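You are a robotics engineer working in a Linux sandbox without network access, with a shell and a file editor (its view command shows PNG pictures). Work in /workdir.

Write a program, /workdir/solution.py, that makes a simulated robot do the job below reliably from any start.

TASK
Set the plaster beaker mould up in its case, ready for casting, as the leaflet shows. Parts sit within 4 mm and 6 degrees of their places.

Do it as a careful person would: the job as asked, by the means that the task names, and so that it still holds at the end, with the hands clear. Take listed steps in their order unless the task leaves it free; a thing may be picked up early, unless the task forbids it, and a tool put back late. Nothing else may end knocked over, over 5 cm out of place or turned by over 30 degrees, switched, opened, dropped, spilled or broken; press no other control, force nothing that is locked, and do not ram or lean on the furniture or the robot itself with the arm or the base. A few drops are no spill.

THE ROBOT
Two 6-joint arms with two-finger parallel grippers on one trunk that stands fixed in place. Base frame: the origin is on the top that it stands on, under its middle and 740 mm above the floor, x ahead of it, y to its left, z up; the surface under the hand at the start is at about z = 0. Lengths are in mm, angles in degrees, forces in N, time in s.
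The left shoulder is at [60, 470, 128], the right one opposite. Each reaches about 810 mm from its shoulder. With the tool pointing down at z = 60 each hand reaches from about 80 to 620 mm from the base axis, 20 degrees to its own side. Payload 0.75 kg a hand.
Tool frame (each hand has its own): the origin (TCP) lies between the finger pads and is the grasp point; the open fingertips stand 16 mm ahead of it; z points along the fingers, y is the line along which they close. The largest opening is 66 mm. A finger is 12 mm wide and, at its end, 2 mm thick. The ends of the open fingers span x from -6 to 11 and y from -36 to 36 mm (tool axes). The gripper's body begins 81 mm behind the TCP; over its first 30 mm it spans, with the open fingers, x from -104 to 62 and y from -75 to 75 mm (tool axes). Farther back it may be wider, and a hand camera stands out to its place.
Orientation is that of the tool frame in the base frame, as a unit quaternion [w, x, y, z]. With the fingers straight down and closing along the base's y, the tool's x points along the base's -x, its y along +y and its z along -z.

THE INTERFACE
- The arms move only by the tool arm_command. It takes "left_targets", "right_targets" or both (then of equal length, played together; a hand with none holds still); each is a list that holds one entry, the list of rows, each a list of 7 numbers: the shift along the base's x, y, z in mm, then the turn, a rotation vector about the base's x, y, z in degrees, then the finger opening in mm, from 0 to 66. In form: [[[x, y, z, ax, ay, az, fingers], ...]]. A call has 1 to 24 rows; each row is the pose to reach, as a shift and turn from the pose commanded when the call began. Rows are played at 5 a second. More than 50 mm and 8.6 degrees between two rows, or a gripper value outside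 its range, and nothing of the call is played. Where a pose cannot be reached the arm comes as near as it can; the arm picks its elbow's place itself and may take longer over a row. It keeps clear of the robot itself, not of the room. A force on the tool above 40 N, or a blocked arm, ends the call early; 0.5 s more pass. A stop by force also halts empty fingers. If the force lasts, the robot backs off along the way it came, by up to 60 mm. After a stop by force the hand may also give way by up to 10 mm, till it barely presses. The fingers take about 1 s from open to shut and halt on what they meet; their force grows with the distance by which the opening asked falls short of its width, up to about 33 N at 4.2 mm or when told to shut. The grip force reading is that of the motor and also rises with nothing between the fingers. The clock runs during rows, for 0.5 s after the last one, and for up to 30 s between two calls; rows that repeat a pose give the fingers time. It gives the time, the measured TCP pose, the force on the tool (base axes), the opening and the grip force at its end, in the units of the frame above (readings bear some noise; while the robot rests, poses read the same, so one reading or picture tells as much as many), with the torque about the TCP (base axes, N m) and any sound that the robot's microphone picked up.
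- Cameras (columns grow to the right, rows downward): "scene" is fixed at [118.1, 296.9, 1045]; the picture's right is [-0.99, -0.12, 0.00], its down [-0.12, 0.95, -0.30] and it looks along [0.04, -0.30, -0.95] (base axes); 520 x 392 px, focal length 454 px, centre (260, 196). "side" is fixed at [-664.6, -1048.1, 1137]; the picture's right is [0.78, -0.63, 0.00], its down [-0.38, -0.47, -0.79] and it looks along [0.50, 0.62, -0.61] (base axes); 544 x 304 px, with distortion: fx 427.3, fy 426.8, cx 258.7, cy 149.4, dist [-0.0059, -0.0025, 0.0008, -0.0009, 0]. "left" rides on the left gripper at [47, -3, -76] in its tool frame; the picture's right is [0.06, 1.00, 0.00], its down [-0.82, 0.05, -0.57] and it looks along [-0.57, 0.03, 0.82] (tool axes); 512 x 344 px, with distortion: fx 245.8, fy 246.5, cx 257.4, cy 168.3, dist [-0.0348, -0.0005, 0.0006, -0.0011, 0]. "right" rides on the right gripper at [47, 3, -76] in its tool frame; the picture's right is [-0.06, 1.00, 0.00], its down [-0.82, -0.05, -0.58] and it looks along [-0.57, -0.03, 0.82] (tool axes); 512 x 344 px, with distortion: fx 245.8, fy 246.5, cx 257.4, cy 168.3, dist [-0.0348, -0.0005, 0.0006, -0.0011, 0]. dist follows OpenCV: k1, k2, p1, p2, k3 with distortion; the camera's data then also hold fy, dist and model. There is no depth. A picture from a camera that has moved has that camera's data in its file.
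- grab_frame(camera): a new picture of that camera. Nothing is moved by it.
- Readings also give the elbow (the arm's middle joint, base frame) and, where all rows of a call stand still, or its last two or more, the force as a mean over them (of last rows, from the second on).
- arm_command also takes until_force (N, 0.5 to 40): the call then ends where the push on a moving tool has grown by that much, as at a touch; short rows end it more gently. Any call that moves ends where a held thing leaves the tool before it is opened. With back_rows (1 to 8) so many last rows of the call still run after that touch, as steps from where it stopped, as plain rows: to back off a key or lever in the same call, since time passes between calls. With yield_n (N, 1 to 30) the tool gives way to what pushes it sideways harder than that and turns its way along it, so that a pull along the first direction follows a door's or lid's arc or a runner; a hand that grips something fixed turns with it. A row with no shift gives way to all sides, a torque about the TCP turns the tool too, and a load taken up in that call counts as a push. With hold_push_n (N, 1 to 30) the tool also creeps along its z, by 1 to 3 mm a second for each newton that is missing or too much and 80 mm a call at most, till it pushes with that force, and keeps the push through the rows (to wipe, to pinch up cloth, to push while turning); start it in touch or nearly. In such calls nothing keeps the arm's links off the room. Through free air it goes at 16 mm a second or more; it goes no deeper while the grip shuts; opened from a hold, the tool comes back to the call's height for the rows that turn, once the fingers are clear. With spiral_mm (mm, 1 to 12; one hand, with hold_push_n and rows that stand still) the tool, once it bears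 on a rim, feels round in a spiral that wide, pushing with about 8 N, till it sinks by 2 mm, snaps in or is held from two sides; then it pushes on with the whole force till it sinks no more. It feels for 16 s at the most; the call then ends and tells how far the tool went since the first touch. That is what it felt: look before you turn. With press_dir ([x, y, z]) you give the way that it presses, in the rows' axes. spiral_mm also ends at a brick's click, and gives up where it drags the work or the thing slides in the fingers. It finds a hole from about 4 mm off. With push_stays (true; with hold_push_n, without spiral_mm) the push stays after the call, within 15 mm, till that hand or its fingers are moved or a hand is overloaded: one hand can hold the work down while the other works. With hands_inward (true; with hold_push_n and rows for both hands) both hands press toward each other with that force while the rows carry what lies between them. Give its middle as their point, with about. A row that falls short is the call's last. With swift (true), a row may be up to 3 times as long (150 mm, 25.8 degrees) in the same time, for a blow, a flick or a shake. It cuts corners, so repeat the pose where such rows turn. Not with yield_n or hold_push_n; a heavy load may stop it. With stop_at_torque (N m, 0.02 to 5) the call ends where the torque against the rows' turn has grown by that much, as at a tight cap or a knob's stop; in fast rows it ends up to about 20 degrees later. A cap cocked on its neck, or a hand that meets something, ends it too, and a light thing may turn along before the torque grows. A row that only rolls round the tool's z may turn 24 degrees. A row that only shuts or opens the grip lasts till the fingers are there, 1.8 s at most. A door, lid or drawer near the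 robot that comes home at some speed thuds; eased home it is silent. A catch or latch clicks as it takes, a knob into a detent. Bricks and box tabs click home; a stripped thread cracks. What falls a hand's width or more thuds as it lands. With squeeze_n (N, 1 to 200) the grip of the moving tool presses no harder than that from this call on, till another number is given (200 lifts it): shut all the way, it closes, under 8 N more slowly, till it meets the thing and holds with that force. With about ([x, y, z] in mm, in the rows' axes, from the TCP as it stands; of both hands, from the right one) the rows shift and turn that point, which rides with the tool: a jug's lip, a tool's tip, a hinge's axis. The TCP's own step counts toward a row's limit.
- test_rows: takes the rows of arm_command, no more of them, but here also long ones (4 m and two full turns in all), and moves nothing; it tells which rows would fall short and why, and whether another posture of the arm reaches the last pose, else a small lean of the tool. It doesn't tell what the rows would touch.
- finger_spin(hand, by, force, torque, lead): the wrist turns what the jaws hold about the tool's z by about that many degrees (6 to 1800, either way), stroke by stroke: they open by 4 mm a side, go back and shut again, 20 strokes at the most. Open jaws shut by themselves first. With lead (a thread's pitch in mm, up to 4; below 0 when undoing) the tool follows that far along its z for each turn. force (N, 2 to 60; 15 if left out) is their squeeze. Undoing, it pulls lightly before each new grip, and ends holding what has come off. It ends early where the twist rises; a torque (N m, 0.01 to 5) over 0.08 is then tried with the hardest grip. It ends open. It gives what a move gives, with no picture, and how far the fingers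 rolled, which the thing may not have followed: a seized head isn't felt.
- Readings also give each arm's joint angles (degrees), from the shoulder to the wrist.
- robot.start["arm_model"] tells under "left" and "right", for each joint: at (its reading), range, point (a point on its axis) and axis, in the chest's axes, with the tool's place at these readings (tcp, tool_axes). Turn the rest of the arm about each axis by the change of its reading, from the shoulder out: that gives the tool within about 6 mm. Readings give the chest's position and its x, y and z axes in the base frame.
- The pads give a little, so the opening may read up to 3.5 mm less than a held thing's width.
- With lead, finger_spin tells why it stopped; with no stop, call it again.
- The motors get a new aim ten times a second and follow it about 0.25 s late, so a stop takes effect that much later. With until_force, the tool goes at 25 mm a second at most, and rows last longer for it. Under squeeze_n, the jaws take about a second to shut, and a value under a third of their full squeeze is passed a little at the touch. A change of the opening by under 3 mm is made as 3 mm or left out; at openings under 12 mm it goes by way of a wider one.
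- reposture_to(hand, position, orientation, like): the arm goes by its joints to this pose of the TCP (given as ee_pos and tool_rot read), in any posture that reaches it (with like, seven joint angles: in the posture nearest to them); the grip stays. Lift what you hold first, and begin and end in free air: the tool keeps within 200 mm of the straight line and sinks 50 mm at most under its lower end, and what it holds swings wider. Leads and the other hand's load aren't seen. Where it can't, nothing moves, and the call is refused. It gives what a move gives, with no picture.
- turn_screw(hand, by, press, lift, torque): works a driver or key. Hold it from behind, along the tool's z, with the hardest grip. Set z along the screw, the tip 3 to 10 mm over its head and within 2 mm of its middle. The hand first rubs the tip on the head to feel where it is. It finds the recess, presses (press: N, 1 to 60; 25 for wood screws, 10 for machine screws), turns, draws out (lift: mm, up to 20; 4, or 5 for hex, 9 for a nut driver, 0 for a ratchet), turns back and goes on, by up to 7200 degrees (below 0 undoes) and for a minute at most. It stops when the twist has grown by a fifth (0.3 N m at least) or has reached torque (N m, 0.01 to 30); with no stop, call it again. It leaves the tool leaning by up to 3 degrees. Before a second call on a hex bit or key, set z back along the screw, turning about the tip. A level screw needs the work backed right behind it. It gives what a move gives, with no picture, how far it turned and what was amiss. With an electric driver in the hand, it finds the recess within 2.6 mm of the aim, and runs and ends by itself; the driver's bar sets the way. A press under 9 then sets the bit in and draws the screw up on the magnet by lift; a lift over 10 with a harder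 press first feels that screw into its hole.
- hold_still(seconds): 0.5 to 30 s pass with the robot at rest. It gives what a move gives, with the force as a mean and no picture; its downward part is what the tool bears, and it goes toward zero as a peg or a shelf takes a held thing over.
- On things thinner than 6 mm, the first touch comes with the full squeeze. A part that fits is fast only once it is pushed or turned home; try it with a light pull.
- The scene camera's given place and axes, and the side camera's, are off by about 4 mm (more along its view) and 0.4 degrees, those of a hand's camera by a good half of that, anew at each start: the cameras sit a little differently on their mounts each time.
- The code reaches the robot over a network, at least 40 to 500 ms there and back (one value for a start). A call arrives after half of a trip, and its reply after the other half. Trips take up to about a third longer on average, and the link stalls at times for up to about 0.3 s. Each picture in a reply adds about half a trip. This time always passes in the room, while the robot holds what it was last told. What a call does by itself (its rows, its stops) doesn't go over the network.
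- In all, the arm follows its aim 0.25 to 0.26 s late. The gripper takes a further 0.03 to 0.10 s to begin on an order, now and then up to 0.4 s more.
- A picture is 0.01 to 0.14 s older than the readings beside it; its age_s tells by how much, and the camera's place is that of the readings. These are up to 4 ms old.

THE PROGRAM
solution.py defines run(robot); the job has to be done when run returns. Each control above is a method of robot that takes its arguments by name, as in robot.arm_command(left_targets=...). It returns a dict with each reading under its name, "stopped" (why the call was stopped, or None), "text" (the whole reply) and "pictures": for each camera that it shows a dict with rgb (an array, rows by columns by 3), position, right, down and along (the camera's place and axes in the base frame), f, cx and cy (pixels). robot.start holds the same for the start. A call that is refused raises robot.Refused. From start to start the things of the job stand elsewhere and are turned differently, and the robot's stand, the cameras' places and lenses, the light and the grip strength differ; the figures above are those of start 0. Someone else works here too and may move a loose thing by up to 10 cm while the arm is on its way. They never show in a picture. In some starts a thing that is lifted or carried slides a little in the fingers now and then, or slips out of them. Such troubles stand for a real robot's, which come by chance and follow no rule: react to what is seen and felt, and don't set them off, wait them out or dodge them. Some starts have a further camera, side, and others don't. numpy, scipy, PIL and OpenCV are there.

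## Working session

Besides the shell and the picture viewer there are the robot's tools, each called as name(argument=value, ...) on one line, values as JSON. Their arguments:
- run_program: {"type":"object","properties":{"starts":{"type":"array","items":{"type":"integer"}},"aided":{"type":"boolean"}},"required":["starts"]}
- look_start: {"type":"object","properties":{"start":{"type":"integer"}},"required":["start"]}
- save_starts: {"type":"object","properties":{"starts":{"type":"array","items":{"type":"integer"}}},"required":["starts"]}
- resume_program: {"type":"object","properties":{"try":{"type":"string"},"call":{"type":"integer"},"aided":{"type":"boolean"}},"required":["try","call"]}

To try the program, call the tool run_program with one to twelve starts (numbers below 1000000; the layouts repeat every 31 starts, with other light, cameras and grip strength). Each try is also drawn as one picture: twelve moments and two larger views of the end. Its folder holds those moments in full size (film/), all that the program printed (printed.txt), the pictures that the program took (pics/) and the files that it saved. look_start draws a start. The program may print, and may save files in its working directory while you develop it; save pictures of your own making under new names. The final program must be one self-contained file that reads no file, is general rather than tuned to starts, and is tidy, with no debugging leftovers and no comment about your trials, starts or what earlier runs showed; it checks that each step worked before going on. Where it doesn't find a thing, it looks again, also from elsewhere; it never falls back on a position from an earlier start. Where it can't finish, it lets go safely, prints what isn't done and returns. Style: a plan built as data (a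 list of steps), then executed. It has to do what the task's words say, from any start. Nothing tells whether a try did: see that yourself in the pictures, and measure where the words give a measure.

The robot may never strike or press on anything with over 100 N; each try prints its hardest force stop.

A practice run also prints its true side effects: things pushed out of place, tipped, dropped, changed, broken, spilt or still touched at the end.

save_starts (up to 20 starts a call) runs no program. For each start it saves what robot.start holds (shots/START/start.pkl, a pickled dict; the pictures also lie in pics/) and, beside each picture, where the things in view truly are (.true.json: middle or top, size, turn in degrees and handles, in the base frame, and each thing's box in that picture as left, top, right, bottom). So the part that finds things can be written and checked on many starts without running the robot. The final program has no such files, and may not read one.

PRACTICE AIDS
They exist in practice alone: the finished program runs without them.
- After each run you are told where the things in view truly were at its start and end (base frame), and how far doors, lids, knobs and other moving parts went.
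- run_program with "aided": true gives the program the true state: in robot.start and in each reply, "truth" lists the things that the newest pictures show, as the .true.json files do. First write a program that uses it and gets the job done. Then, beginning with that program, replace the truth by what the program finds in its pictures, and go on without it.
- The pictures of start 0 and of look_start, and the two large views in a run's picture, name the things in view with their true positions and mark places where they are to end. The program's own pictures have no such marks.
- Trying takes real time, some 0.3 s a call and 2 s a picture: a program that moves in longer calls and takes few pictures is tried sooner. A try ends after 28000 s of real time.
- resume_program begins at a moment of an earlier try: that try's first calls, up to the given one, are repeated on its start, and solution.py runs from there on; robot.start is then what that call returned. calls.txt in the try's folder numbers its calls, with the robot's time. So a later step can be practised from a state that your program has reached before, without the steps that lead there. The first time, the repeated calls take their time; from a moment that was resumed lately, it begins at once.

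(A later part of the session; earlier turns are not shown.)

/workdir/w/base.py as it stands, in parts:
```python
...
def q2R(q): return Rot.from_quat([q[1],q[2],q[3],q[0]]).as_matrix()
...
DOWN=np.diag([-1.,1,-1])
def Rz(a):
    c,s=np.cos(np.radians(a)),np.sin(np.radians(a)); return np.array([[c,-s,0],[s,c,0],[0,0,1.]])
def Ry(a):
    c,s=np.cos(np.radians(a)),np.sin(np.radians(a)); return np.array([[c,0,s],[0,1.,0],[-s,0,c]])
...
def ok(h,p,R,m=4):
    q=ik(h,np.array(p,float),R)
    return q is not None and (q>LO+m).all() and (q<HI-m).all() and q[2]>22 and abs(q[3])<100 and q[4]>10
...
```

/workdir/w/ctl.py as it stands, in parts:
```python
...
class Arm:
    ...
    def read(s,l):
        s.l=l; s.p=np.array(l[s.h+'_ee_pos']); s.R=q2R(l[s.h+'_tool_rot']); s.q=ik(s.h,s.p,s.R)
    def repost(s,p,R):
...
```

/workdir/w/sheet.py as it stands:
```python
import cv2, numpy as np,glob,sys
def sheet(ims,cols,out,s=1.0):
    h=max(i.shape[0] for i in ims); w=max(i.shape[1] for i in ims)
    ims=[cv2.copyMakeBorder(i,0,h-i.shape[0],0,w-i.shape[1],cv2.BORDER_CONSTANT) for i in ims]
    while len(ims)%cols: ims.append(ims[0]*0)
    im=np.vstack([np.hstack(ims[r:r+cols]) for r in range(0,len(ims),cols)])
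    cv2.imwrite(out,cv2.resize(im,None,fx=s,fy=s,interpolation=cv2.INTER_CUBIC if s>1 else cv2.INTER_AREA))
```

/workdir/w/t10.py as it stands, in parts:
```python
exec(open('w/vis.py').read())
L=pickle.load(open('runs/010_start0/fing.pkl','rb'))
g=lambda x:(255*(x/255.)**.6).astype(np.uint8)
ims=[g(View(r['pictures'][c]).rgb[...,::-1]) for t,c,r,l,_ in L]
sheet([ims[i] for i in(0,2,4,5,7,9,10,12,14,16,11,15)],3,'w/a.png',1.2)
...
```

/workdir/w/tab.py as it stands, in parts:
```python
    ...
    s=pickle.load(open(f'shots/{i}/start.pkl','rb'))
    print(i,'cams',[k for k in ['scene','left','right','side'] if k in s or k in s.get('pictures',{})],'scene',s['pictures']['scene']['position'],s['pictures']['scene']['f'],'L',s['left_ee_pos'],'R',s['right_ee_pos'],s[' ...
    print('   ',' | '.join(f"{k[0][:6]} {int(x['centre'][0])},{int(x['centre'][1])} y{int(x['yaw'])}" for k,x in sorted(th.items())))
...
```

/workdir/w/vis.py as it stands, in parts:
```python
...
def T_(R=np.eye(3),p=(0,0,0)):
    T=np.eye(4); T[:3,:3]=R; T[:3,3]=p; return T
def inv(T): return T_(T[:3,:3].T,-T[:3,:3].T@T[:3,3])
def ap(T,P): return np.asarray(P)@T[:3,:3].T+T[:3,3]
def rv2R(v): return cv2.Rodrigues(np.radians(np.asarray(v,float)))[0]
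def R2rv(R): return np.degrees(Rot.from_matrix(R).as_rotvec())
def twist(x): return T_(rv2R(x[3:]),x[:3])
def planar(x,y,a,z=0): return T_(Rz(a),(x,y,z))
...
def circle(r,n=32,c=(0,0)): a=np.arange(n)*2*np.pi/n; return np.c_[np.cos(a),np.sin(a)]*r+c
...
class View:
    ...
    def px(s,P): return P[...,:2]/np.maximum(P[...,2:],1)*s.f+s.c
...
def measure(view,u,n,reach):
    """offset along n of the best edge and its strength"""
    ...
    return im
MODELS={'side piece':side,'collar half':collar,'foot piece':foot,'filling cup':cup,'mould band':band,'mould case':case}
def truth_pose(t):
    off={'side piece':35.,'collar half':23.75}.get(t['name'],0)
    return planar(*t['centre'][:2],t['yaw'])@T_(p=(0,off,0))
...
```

View /workdir/w/a.png

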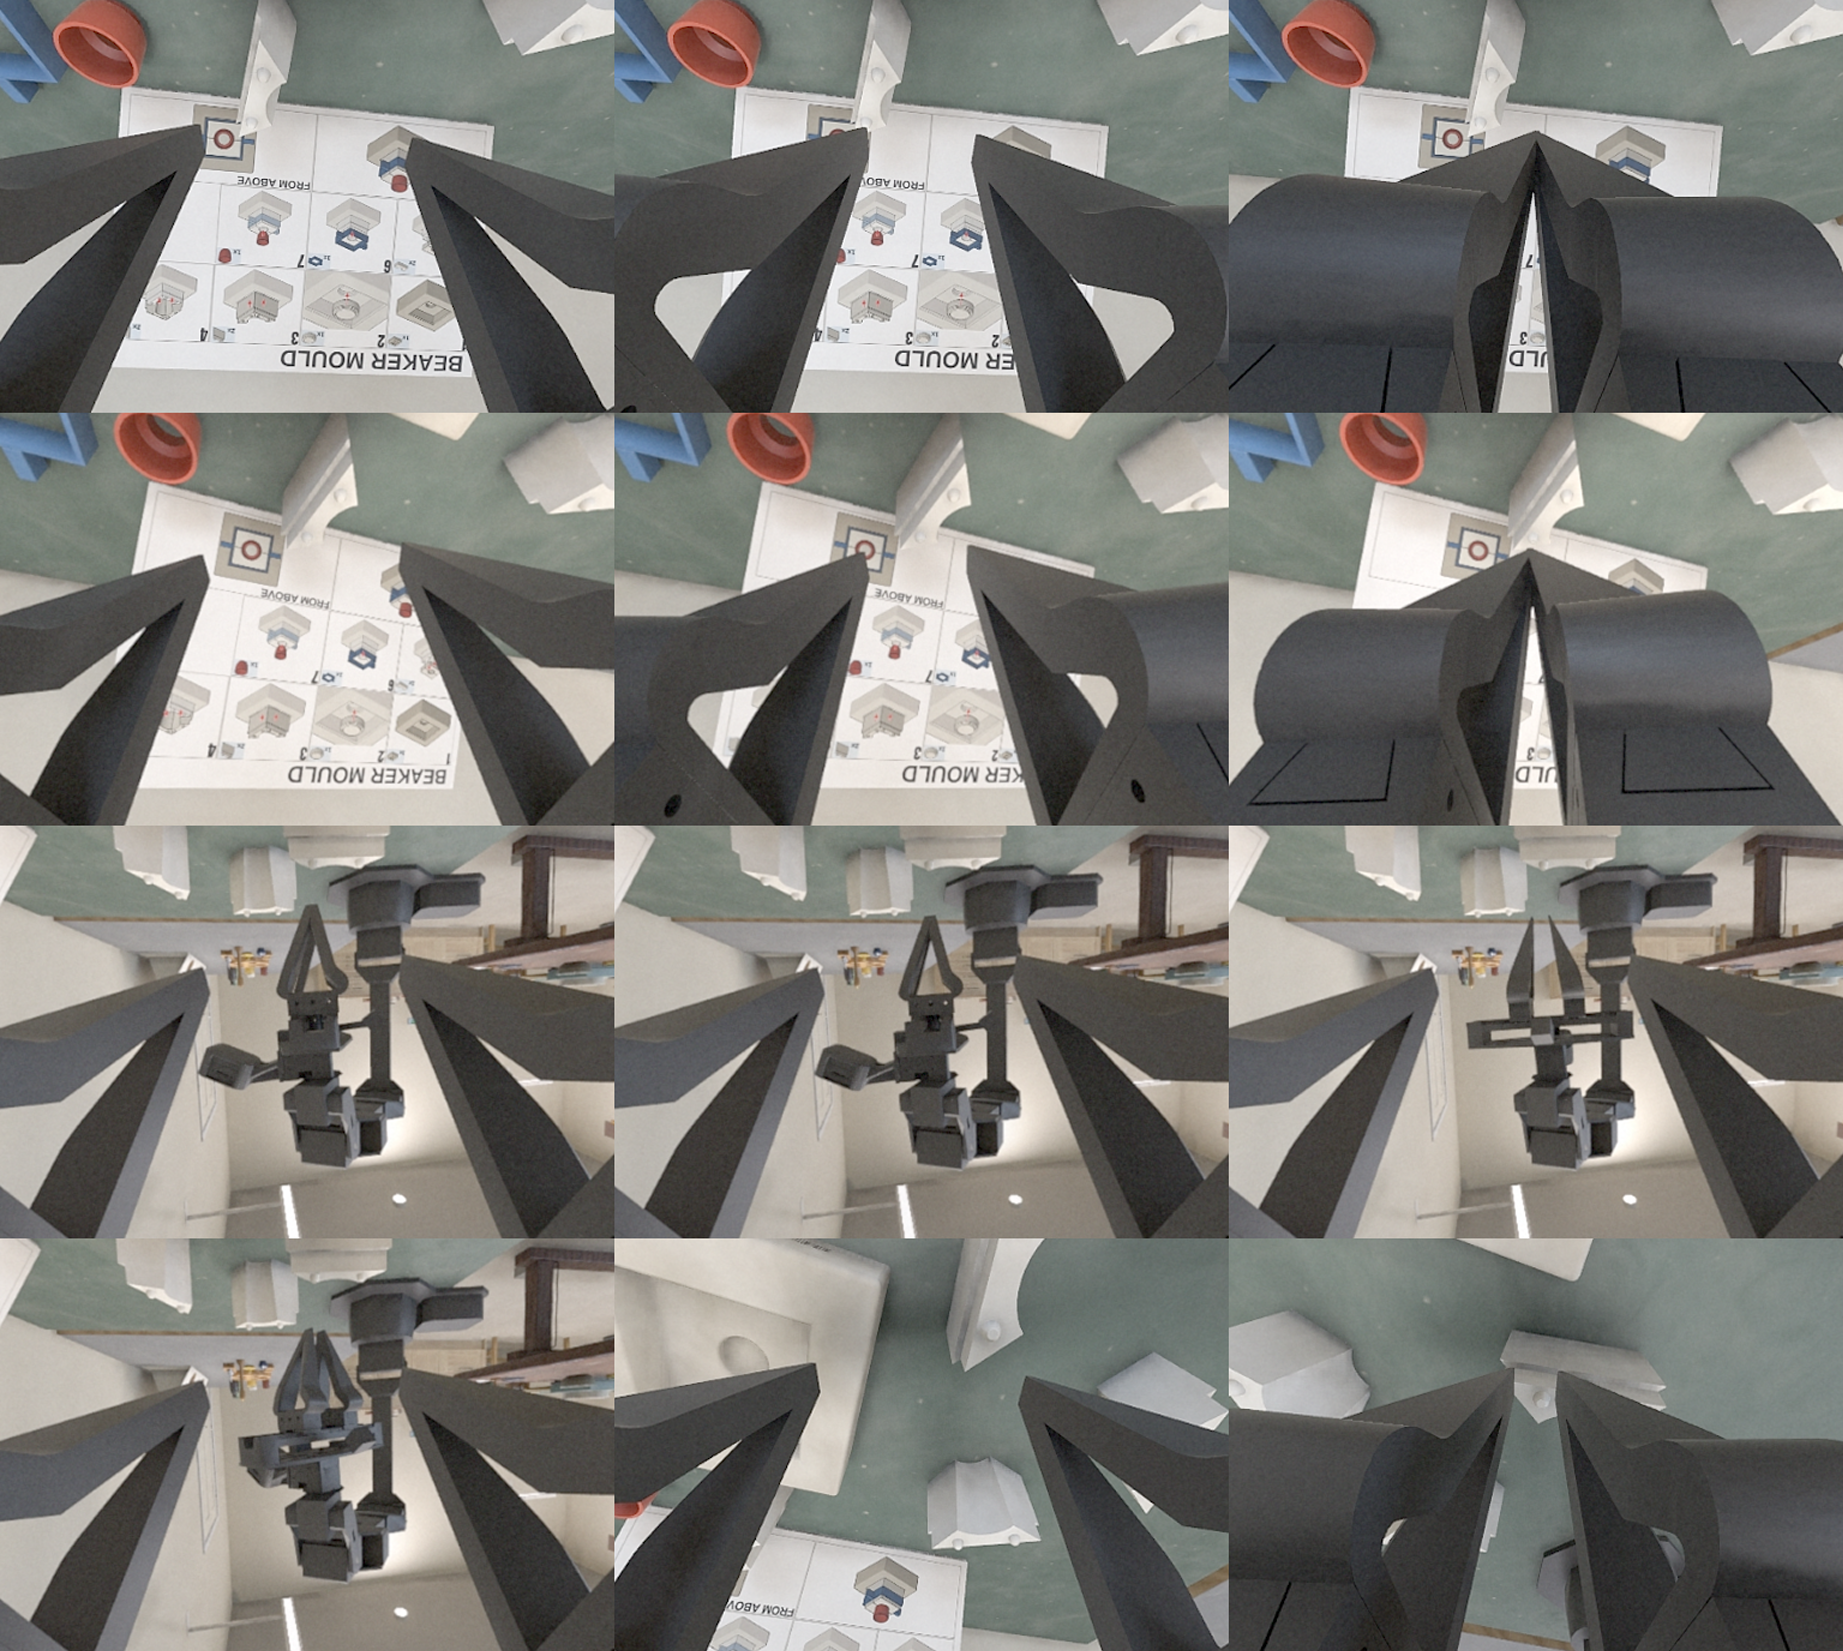

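```bash
cd /workdir; cat > w/t11.py <<'EOF'
exec(open('w/vis.py').read())
L=pickle.load(open('runs/010_start0/fing.pkl','rb'))
g=lambda x:(255*(np.clip(x,0,255)/255.)**.6).astype(np.uint8)
ims=[]
for i,ax in((12,0),(14,1)):
    t,c,r,l,ll=L[i]; v=View(r['pictures'][c]); Tt=T_(q2R(ll['left_tool_rot']),ll['left_ee_pos'])
    s=4; a,z=np.meshgrid(np.arange(-120*s,100*s)/s,np.arange(-170*s,40*s)/s); P=np.zeros(a.shape+(3,)); P[...,ax]=a; P[...,2]=z
    u=v.px(ap(inv(v.T)@Tt,P)).astype(np.float32); im=g(cv2.remap(v.rgb,u[...,0],u[...,1],cv2.INTER_CUBIC)[...,::-1]).copy()
    for k in range(-120,100,20): cv2.line(im,((k+120)*s,0),((k+120)*s,9999),(0,255,255)); cv2.putText(im,str(k),((k+120)*s+2,12),0,.45,(0,0,255))
    for k in range(-160,40,20): cv2.line(im,(0,(k+170)*s),(9999,(k+170)*s),(0,255,255)); cv2.putText(im,str(k),(2,(k+170)*s-2),0,.45,(0,0,255))
    ims.append(im)
sheet(ims,2,'w/a.png',1)
ims=[]
for i in(0,2,3,4):
    t,c,r,l,ll=L[i]; v=View(r['pictures'][c]); Tt=T_(q2R(l[c+'_tool_rot']),l[c+'_ee_pos']); w=l[c+'_width']
    im=cv2.resize(g(v.rgb[...,::-1]),None,fx=5,fy=5,interpolation=cv2.INTER_CUBIC)
    for P in [(x,sg*w/2,z) for x in(-6,6) for sg in(-1,1) for z in(16,0)]:
        u=(v.px(ap(inv(v.T)@Tt,np.array(P,float)))+.5)*5-.5; cv2.circle(im,tuple(u.round().astype(int).tolist()),3,(0,0,255),-1)
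    ims.append(im[440:900,720:1840])
sheet(ims,2,'w/b.png',.8)
EOF
python3 w/t11.py
```

```text
(no output)
```

View /workdir/w/a.png

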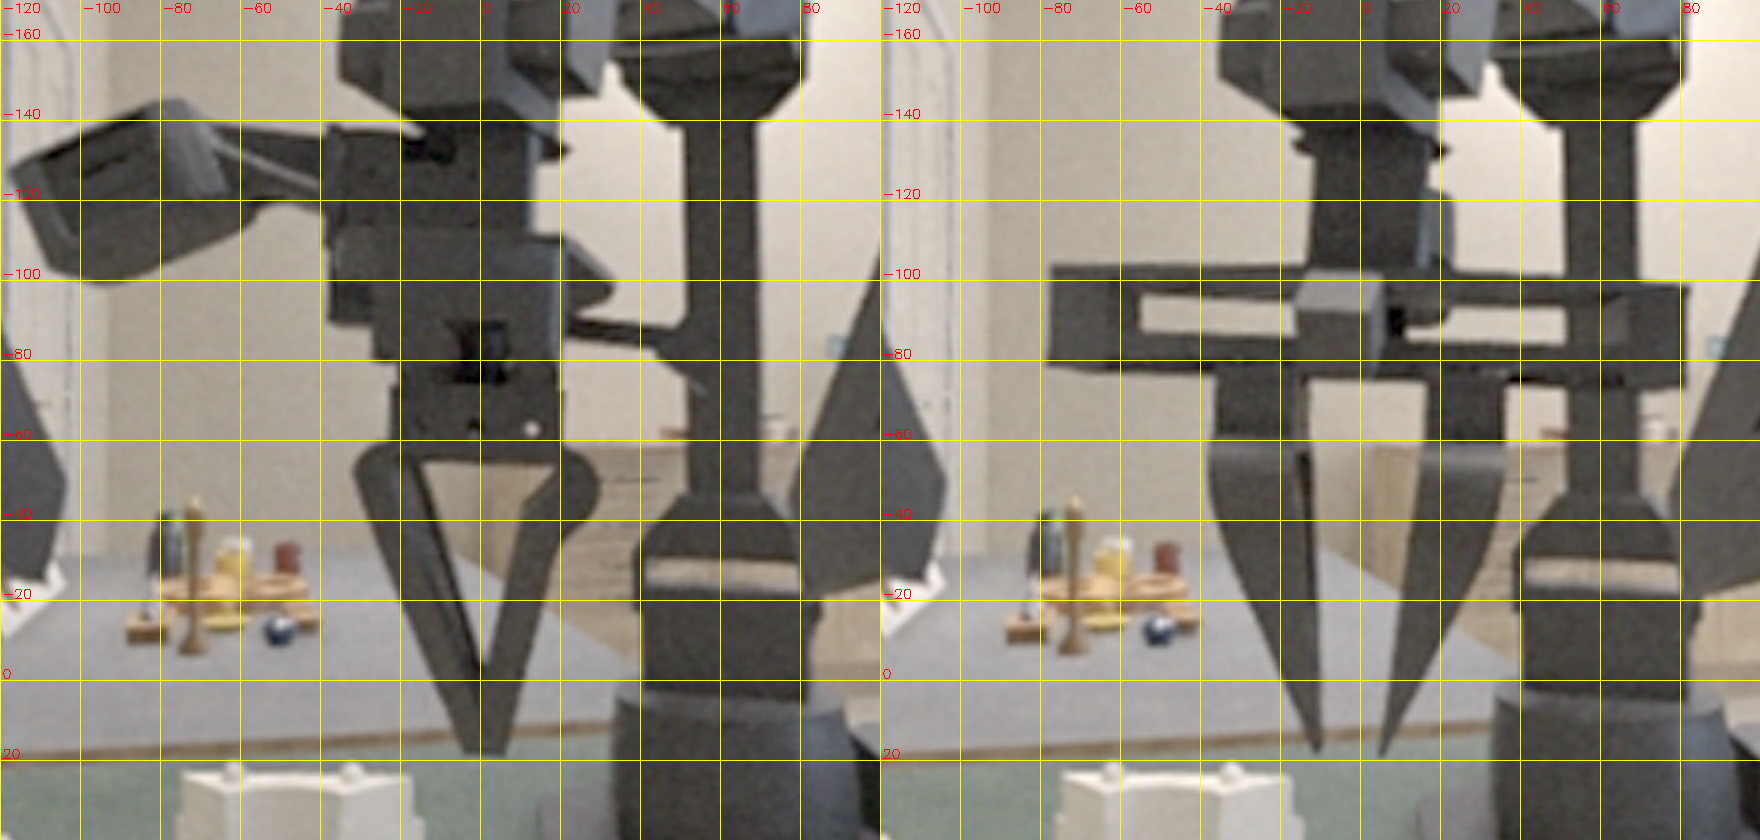

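View /workdir/w/b.png

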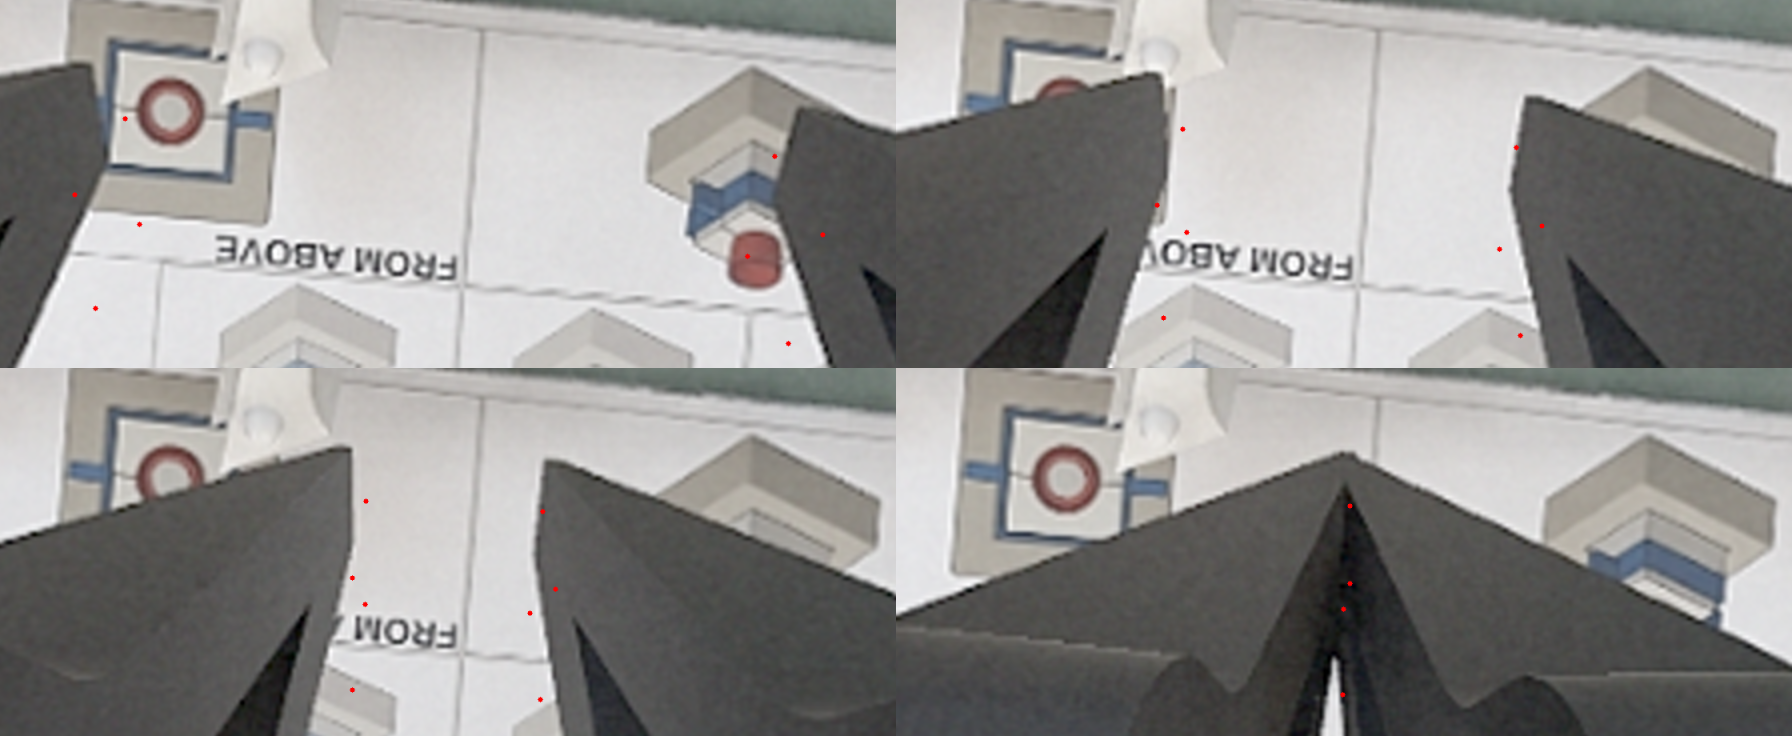

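```bash
cd /workdir; cat > w/t12.py <<'EOF'
exec(open('w/vis.py').read())
np.set_printoptions(precision=2,suppress=True,linewidth=220,sign=' ',floatmode='fixed')
for c in('left','right'):
    M=[];F=[];ims=[]
    for s in range(40):
        st=pickle.load(open(f'shots/{s}/start.pkl','rb')); v=View(st['pictures'][c]); T=inv(T_(q2R(st[c+'_tool_rot']),st[c+'_ee_pos']))@v.T
        M.append(np.r_[T[:3,3],R2rv(T[:3,:3])]); F.append(np.r_[v.f,v.c,v.w,v.h,st['pictures'][c]['dist'][0]]); ims.append(v.rgb)
    print(c,np.mean(M,0),np.std(M,0)); print(np.mean(F,0),np.std(F,0)); print(np.array(M)[:5])
    if c=='left': sheet([cv2.resize((255*(i[70:190,130:390,::-1]/255)**.6).astype(np.uint8),None,fx=1.7,fy=1.7,interpolation=cv2.INTER_CUBIC) for i in ims[:20]],4,'w/a.png')
EOF
python3 w/t12.py
```

```text
left [ 48.19  -2.62 -76.47 -28.06 -26.43  83.65] [ 0.13  0.15  0.14  0.08  0.06  0.05]
[245.80 246.50 256.90 167.80 512.00 344.00  -0.03] [ 0.00  0.00  0.00  0.00  0.00  0.00  0.00]
[[ 48.41  -2.38 -76.65 -28.02 -26.38  83.66]
 [ 48.21  -2.68 -76.35 -28.13 -26.36  83.66]
 [ 48.06  -2.73 -76.54 -27.99 -26.36  83.63]
 [ 48.21  -2.63 -76.45 -27.98 -26.32  83.71]
 [ 48.11  -2.93 -76.45 -28.09 -26.41  83.64]]
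right [ 47.23   1.45 -76.57 -26.82 -28.54  90.23] [ 0.16  0.19  0.17  0.08  0.06  0.06]
[245.80 246.50 256.90 167.80 512.00 344.00  -0.03] [ 0.00  0.00  0.00  0.00  0.00  0.00  0.00]
[[ 47.40   1.18 -76.72 -26.73 -28.49  90.22]
 [ 47.41   1.37 -76.54 -26.92 -28.47  90.29]
 [ 47.26   1.33 -76.53 -26.79 -28.50  90.16]
 [ 47.21   1.58 -76.34 -26.76 -28.53  90.27]
 [ 47.11   1.43 -76.44 -26.79 -28.50  90.27]]
```

View /workdir/w/a.png

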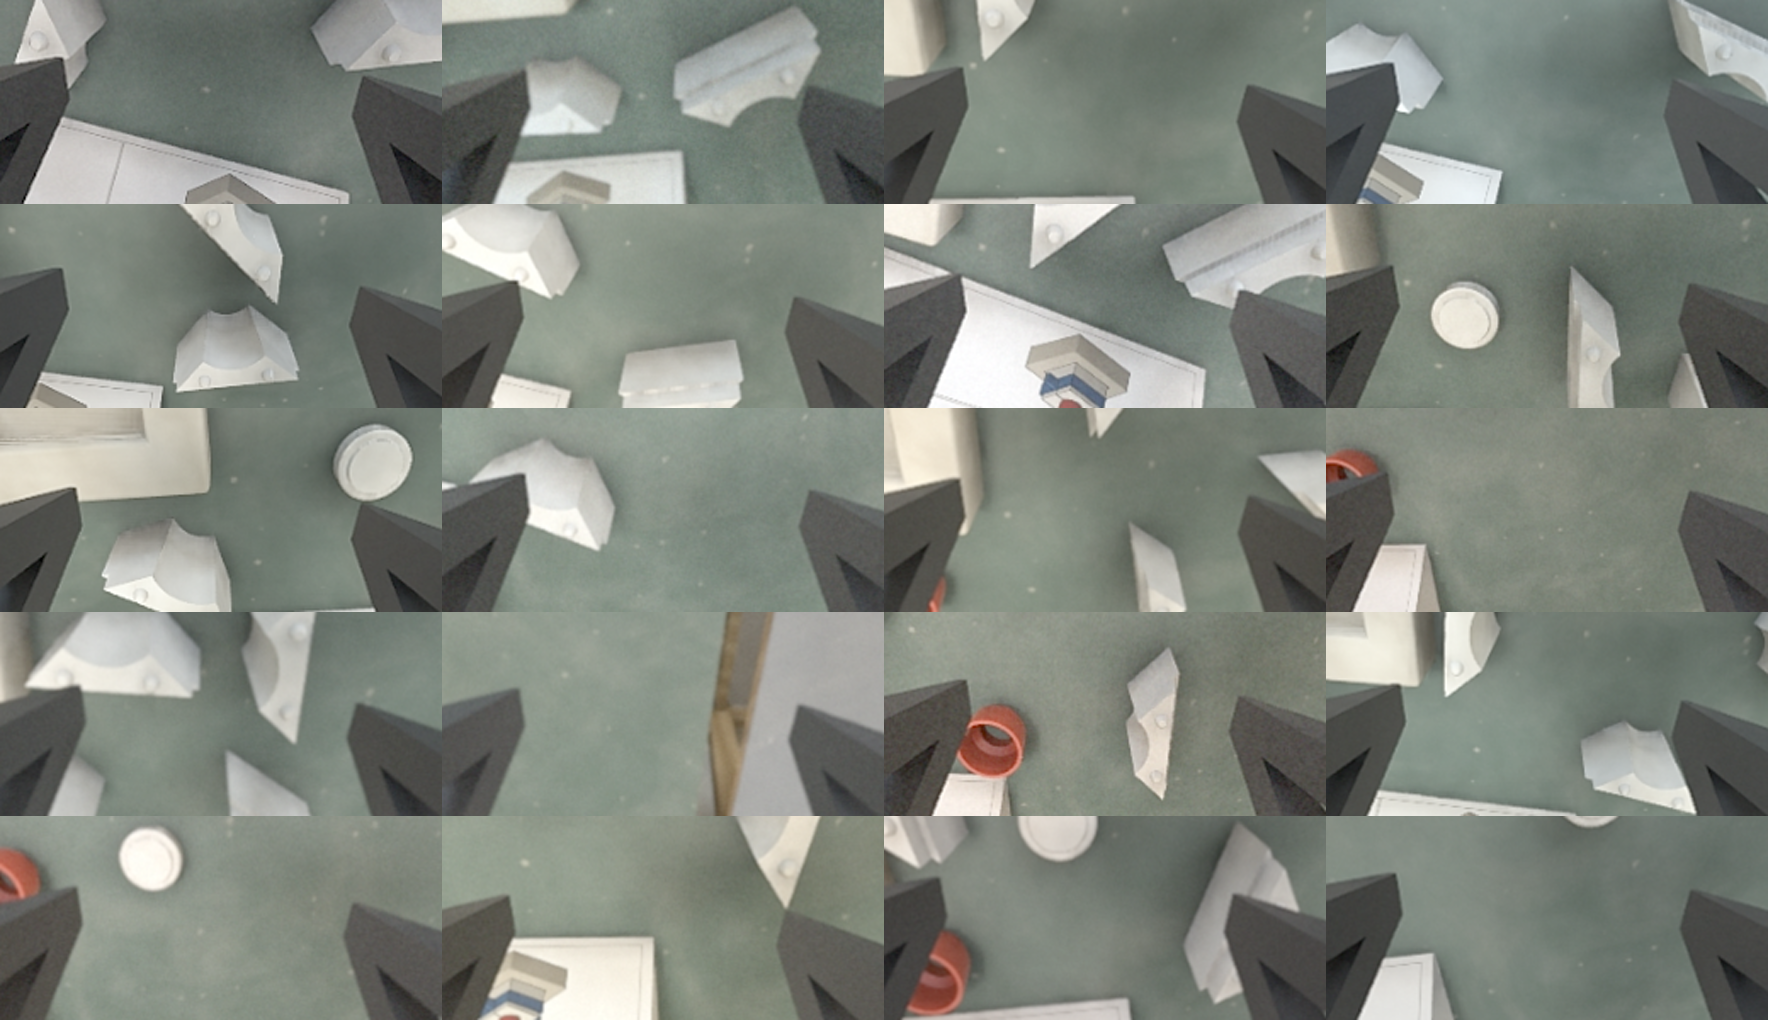

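```bash
cd /workdir; cat > w/t13.py <<'EOF'
exec(open('w/vis.py').read())
np.set_printoptions(precision=2,suppress=True,linewidth=220,sign=' ',floatmode='fixed')
MOUNT={'left':T_(rv2R([-28.06,-26.43,83.65]),[48.19,-2.62,-76.47]),'right':T_(rv2R([-26.82,-28.54,90.23]),[47.23,1.45,-76.57])}
V=[]
for s in range(40):
    st=pickle.load(open(f'shots/{s}/start.pkl','rb'))
    for c in MOUNT: V.append(dict(v=View(st['pictures'][c]),c=c,k=(s,c),w=st[c+'_width']))
for s in(0,7):
    for t,c,r,l,_ in pickle.load(open(f'runs/010_start{s}/fing.pkl','rb')):
        if t[0]=='own' and t[1]>15: V.append(dict(v=View(r['pictures'][c]),c=c,k=(s,c),w=l[c+'_width']))
for x in V: x['v'].rgb=None
keys=sorted({x['k'] for x in V}); X={k:np.zeros(6) for k in keys}
par=np.array([[19.,15,-20],[8,1,17.5],[8,0,17.5],[-3,0,17.5],[-18,3.5,-25]])
def pts(par,w):
    P=[];D=[];S=[]
    for s in(-1,1):
        Q=(par+[0,w/2,0])*[1,s,1]
        for i,t in((0,np.linspace(.35,.95,14)),(2,np.linspace(.15,.85,6)),(3,np.linspace(.06,.8,16))):
            P.append(Q[i]+t[:,None]*(Q[i+1]-Q[i])); D.append(np.tile((Q[i+1]-Q[i])*s,(len(t),1)))
    return np.vstack(P),np.vstack(D)
def proj(x,par,m):
    P,D=pts(par,x['w']); Ti=inv(MOUNT[x['c']]@twist(m)); u=x['v'].px(ap(Ti,P)); d=x['v'].px(ap(Ti,P+D*.01))-u; d/=np.linalg.norm(d,axis=1)[:,None]
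    return u,np.c_[-d[:,1],d[:,0]]
def coarse(x):
    g=np.log(x['v'].sm.mean(2)+10); P,D=pts(par,x['w']); Pc=ap(inv(MOUNT[x['c']]),P); u,n=proj(x,par,np.zeros(6))
    G=np.array(np.meshgrid(np.arange(-7,7.1,.5),np.arange(-7,7.1,.5),np.arange(-10,10.1,1.25))).reshape(3,-1).T
    U=x['v'].px(Pc-G[:,None]); f=lambda U:cv2.remap(g,U[...,0].astype(np.float32),U[...,1].astype(np.float32),cv2.INTER_LINEAR)
    sc=np.clip(f(U+n*1.5)-f(U-n*1.5),-.3,.3).mean(1); i=sc.argmax(); return G[i],sc[i]
for x in V[:80]:
    g,sc=coarse(x); X[x['k']][:3]=g; x['sc']=sc
print(np.sort([x['sc'] for x in V[:80]])[:10], np.mean([X[k] for k in keys],0))
free=[0,1,3,4,5,6,7,8,9,10,11,12,13]
for it,reach in enumerate((6,5,4,4,3,3,2.5,2,2)):
    N=len(free)+6*len(keys); H=np.zeros((N,N)); b=np.zeros(N); R=[]
    for x in V:
        m=X[x['k']]; u,n=proj(x,par,m); off,g=measure(x['v'],u,n,reach); J=[]
        for i in free:
            p=par.copy(); p.flat[i]+=.01; J.append(((proj(x,p,m)[0]-u)*n).sum(1)/.01)
        for i in range(6): J.append(((proj(x,par,m+np.eye(6)[i]*.01)[0]-u)*n).sum(1)/.01)
        J=np.array(J).T; r=-off; w=np.minimum(g/6,1)**2/(1+(r/(reach/4))**2)/(reach/2)**2; R+=list(r); x['r']=np.median(abs(r))
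        idx=np.r_[np.arange(len(free)),len(free)+6*keys.index(x['k'])+np.arange(6)]
        H[np.ix_(idx,idx)]+=J.T@(J*w[:,None]); b[idx]+=J.T@(w*r)
    for j,k in enumerate(keys):
        i=len(free)+6*j+np.arange(6); Pi=1/np.array([2.2,2.2,3.3,.25,.25,.25])**2; H[i,i]+=Pi; b[i]+=Pi*X[k]
    i=np.arange(len(free)); H[i,i]+=.3
    d=-np.linalg.solve(H,b); par.flat[free]+=d[:len(free)]
    for j,k in enumerate(keys): X[k]+=d[len(free)+6*j:][:6]
    print(it,np.median(np.abs(R)))
print(par); print(np.sqrt(np.diag(np.linalg.inv(H)))[:13])
for c in MOUNT: A=np.array([X[k] for k in keys if k[1]==c]); print(c,A.mean(0),A.std(0))
for s in(20,1,10,15,5):
    for c in MOUNT: print(s,c,X[s,c])
print(np.sort([x['r'] for x in V])[-8:])
EOF
python3 w/t13.py
```

```text
[ 0.18  0.19  0.19  0.20  0.20  0.21  0.21  0.21  0.21  0.21] [ 0.78 -2.19  5.06  0.00  0.00  0.00]
0 1.3119679018855095
1 0.2931380942463875
2 0.1299939602613449
3 0.11027411371469498
4 0.10832101479172707
5 0.09873117506504059
6 0.09864302352070808
7 0.09321283176541328
8 0.08759540319442749
[[ 16.07  16.82 -20.00]
 [  8.27   1.09  17.57]
 [  8.04   0.08  15.31]
 [ -1.01  -0.02  15.18]
 [-15.43   3.96 -25.00]]
[ 0.33  0.75  0.47  0.84  1.66  1.83  0.12  0.47  0.30  0.07  0.38  0.40  0.12]
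left [-0.04  0.50  0.51 -0.01  0.04 -0.04] [ 1.27  1.21  2.83  0.04  0.04  0.12]
right [ 1.58 -0.58 -0.64  0.01 -0.01  0.01] [ 1.52  1.68  3.23  0.06  0.05  0.12]
20 left [-0.55  1.35  0.21 -0.05  0.01 -0.10]
20 right [-0.47 -1.76  4.04  0.05 -0.07  0.00]
1 left [-2.06  0.44 -0.16 -0.00 -0.01  0.09]
1 right [ 0.83 -2.24 -2.33  0.06 -0.02  0.14]
10 left [-0.94 -0.39  2.03 -0.02  0.02 -0.15]
10 right [ 0.23 -0.53  0.22 -0.05 -0.06  0.08]
15 left [ 0.18 -0.11 -0.55  0.00  0.05 -0.10]
15 right [ 4.15 -0.54 -4.24  0.03  0.03 -0.19]
5 left [ 0.31 -0.69 -2.60  0.02  0.06 -0.08]
5 right [ 2.46  1.92  2.59 -0.05 -0.05  0.16]
[ 0.15  0.15  0.15  0.16  0.17  0.19  0.37  0.63]
```

```bash
cd /workdir; cat > w/t14.py <<'EOF'
exec(open('w/vis.py').read())
import json
def grasp(p,psi,tilt): return T_(p=p)@T_(Rz(psi)@Ry(tilt)@DOWN)@T_(p=(-2.5,0,-16))
def good(h,T): return ok(h,T[:3,3],T[:3,:3])
def mint(h,O,p,zs):
    for t in(0,10,-10,20,-20,30,-30,40,-40):
        if any(all(good(h,T_(p=(0,0,z))@O@grasp(p,psi,t)) for z in zs) for psi in(0,180)): return abs(t)
    return 99
for s in range(31):
    st=pickle.load(open(f'shots/{s}/start.pkl','rb'))
    th={}
    for c in st['pictures']:
        for t in json.load(open(f'shots/{s}/pics/000_{c}.true.json'))['things']: th[tuple(t['centre'])]=t
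    C=[truth_pose(t) for t in th.values() if t['name']=='mould case'][0]
    o=f'{s:2d} case {C[0,3]:4.0f} {C[1,3]:4.0f} '
    for zs in((27,128),(27,72)):
        o+='| '+' '.join('%2d/%2d'%tuple(mint(h,C@planar(0,0,a),(0,-39,70),zs) for h in('left','right')) for a in(0,90,180,270))+' '
    o+='| col '+' '.join('%2d/%2d'%tuple(mint(h,C@planar(0,0,a),(0,-34,8),(112,130)) for h in('left','right')) for a in(0,180))
    o+=' | pick '+' '.join('%2d/%2d'%tuple(mint(h,truth_pose(t),(0,-39,70),(0,60)) for h in('left','right')) for t in th.values() if t['name']=='side piece')
    o+=' | '+' '.join('%2d/%2d'%tuple(mint(h,truth_pose(t),(0,-34,8),(0,100)) for h in('left','right')) for t in th.values() if t['name']=='collar half')
    print(o.replace('99',' -'))
EOF
python3 w/t14.py
```

```text
 0 case  252    0 |  0/ 0 10/ 0  0/ 0  0/20 |  0/ 0  0/ 0  0/ 0  0/ 0 | col  0/ 0  0/ 0 | pick  0/ -  0/ - 20/20  0/ - | 40/ 0 40/ 0
 1 case  289  -46 | 10/ 0  -/ 0 20/ 0  0/ 0 |  0/ 0  -/ 0 10/ 0  0/ 0 | col  0/ 0 10/ 0 | pick  0/ -  0/ - 10/30  0/ - | 40/ 0  -/ 0
 2 case  283  -17 |  0/ 0 20/ 0 10/ 0  0/10 |  0/ 0 10/ 0  0/ 0  0/ 0 | col  0/ 0  0/ 0 | pick  -/ 0  0/30  0/20  0/ - |  -/ 0  -/ 0
 3 case  232 -101 | 20/ 0  -/ 0 30/ 0 20/ 0 | 10/ 0 40/ 0 20/ 0 10/ 0 | col 10/ 0 20/ 0 | pick  0/ -  0/30 20/ 0  0/ - | 40/ 0  -/ 0
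 4 case  255  -82 | 10/ 0  -/ 0 30/ 0 10/ 0 | 10/ 0 40/ 0 20/ 0  0/ 0 | col 10/ 0 20/ 0 | pick  0/ -  0/40  0/ -  0/ - |  -/ 0  -/ 0
 5 case  309   16 |  0/10 10/ 0 10/10  0/ - |  0/ 0  0/ 0  0/ 0  0/30 | col  0/ 0  0/ 0 | pick  0/ -  0/ -  0/ -  0/ - | 30/ 0  -/ 0
 6 case  300 -107 | 30/ 0  -/ 0 40/ 0 30/ 0 | 20/ 0  -/ 0 30/ 0 20/ 0 | col 20/ 0 30/ 0 | pick  0/ -  0/ -  0/40  0/ - | 20/ 0  -/ 0
 7 case  305  -59 | 10/ 0  -/ 0 20/ 0 10/ 0 | 10/ 0  -/ 0 20/ 0  0/ 0 | col 10/ 0 10/ 0 | pick  0/ -  0/40  0/ -  0/ - | 30/ 0  -/ 0
 8 case  295   53 |  0/10  0/10  0/20  0/ - |  0/ 0  0/ 0  0/20  0/30 | col  0/ 0  0/10 | pick  0/ -  0/40  0/ -  0/40 | 20/ 0  -/ 0
 9 case  182  -14 |  0/ 0 10/ 0  0/ 0  0/ 0 |  0/ 0  0/ 0  0/ 0  0/ 0 | col  0/ 0  0/ 0 | pick  0/ -  0/ -  0/ -  0/ - |  -/ 0  -/ 0
10 case  339  -20 | 10/ 0 40/ 0 20/10  0/20 |  0/ 0 30/ 0 10/ 0  0/10 | col  0/ 0 10/ 0 | pick  0/ -  0/ 0  0/ -  0/ - | 10/ 0 40/ 0Traceback (most recent call last):
  File "/workdir/w/t14.py", line 14, in <module>
    C=[truth_pose(t) for t in th.values() if t['name']=='mould case'][0]
      ~~~~~~~~~~~~~~~~~~~~~~~~~~~~~~~~~~~~~~~~~~~~~~~~~~~~~~~~~~~~~~~^^^
IndexError: list index out of range
```

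```bash
cd /workdir; cat > w/t15.py <<'EOF'
exec(open('w/vis.py').read())
ims=[]
for s in(2,3,6,11,13,14,17,19,22,25,28,30):
    st=pickle.load(open(f'shots/{s}/start.pkl','rb')); ims.append(st['pictures']['scene']['rgb'][...,::-1])
sheet(ims,4,'w/a.png',.95)
ims=[]
for s in range(40):
    st=pickle.load(open(f'shots/{s}/start.pkl','rb'))
    if 'side' in st['pictures']: ims.append(st['pictures']['side']['rgb'][...,::-1])
print(len(ims)); sheet(ims[:6],3,'w/b.png',1.1)
EOF
python3 w/t15.py
```

```text
40
```

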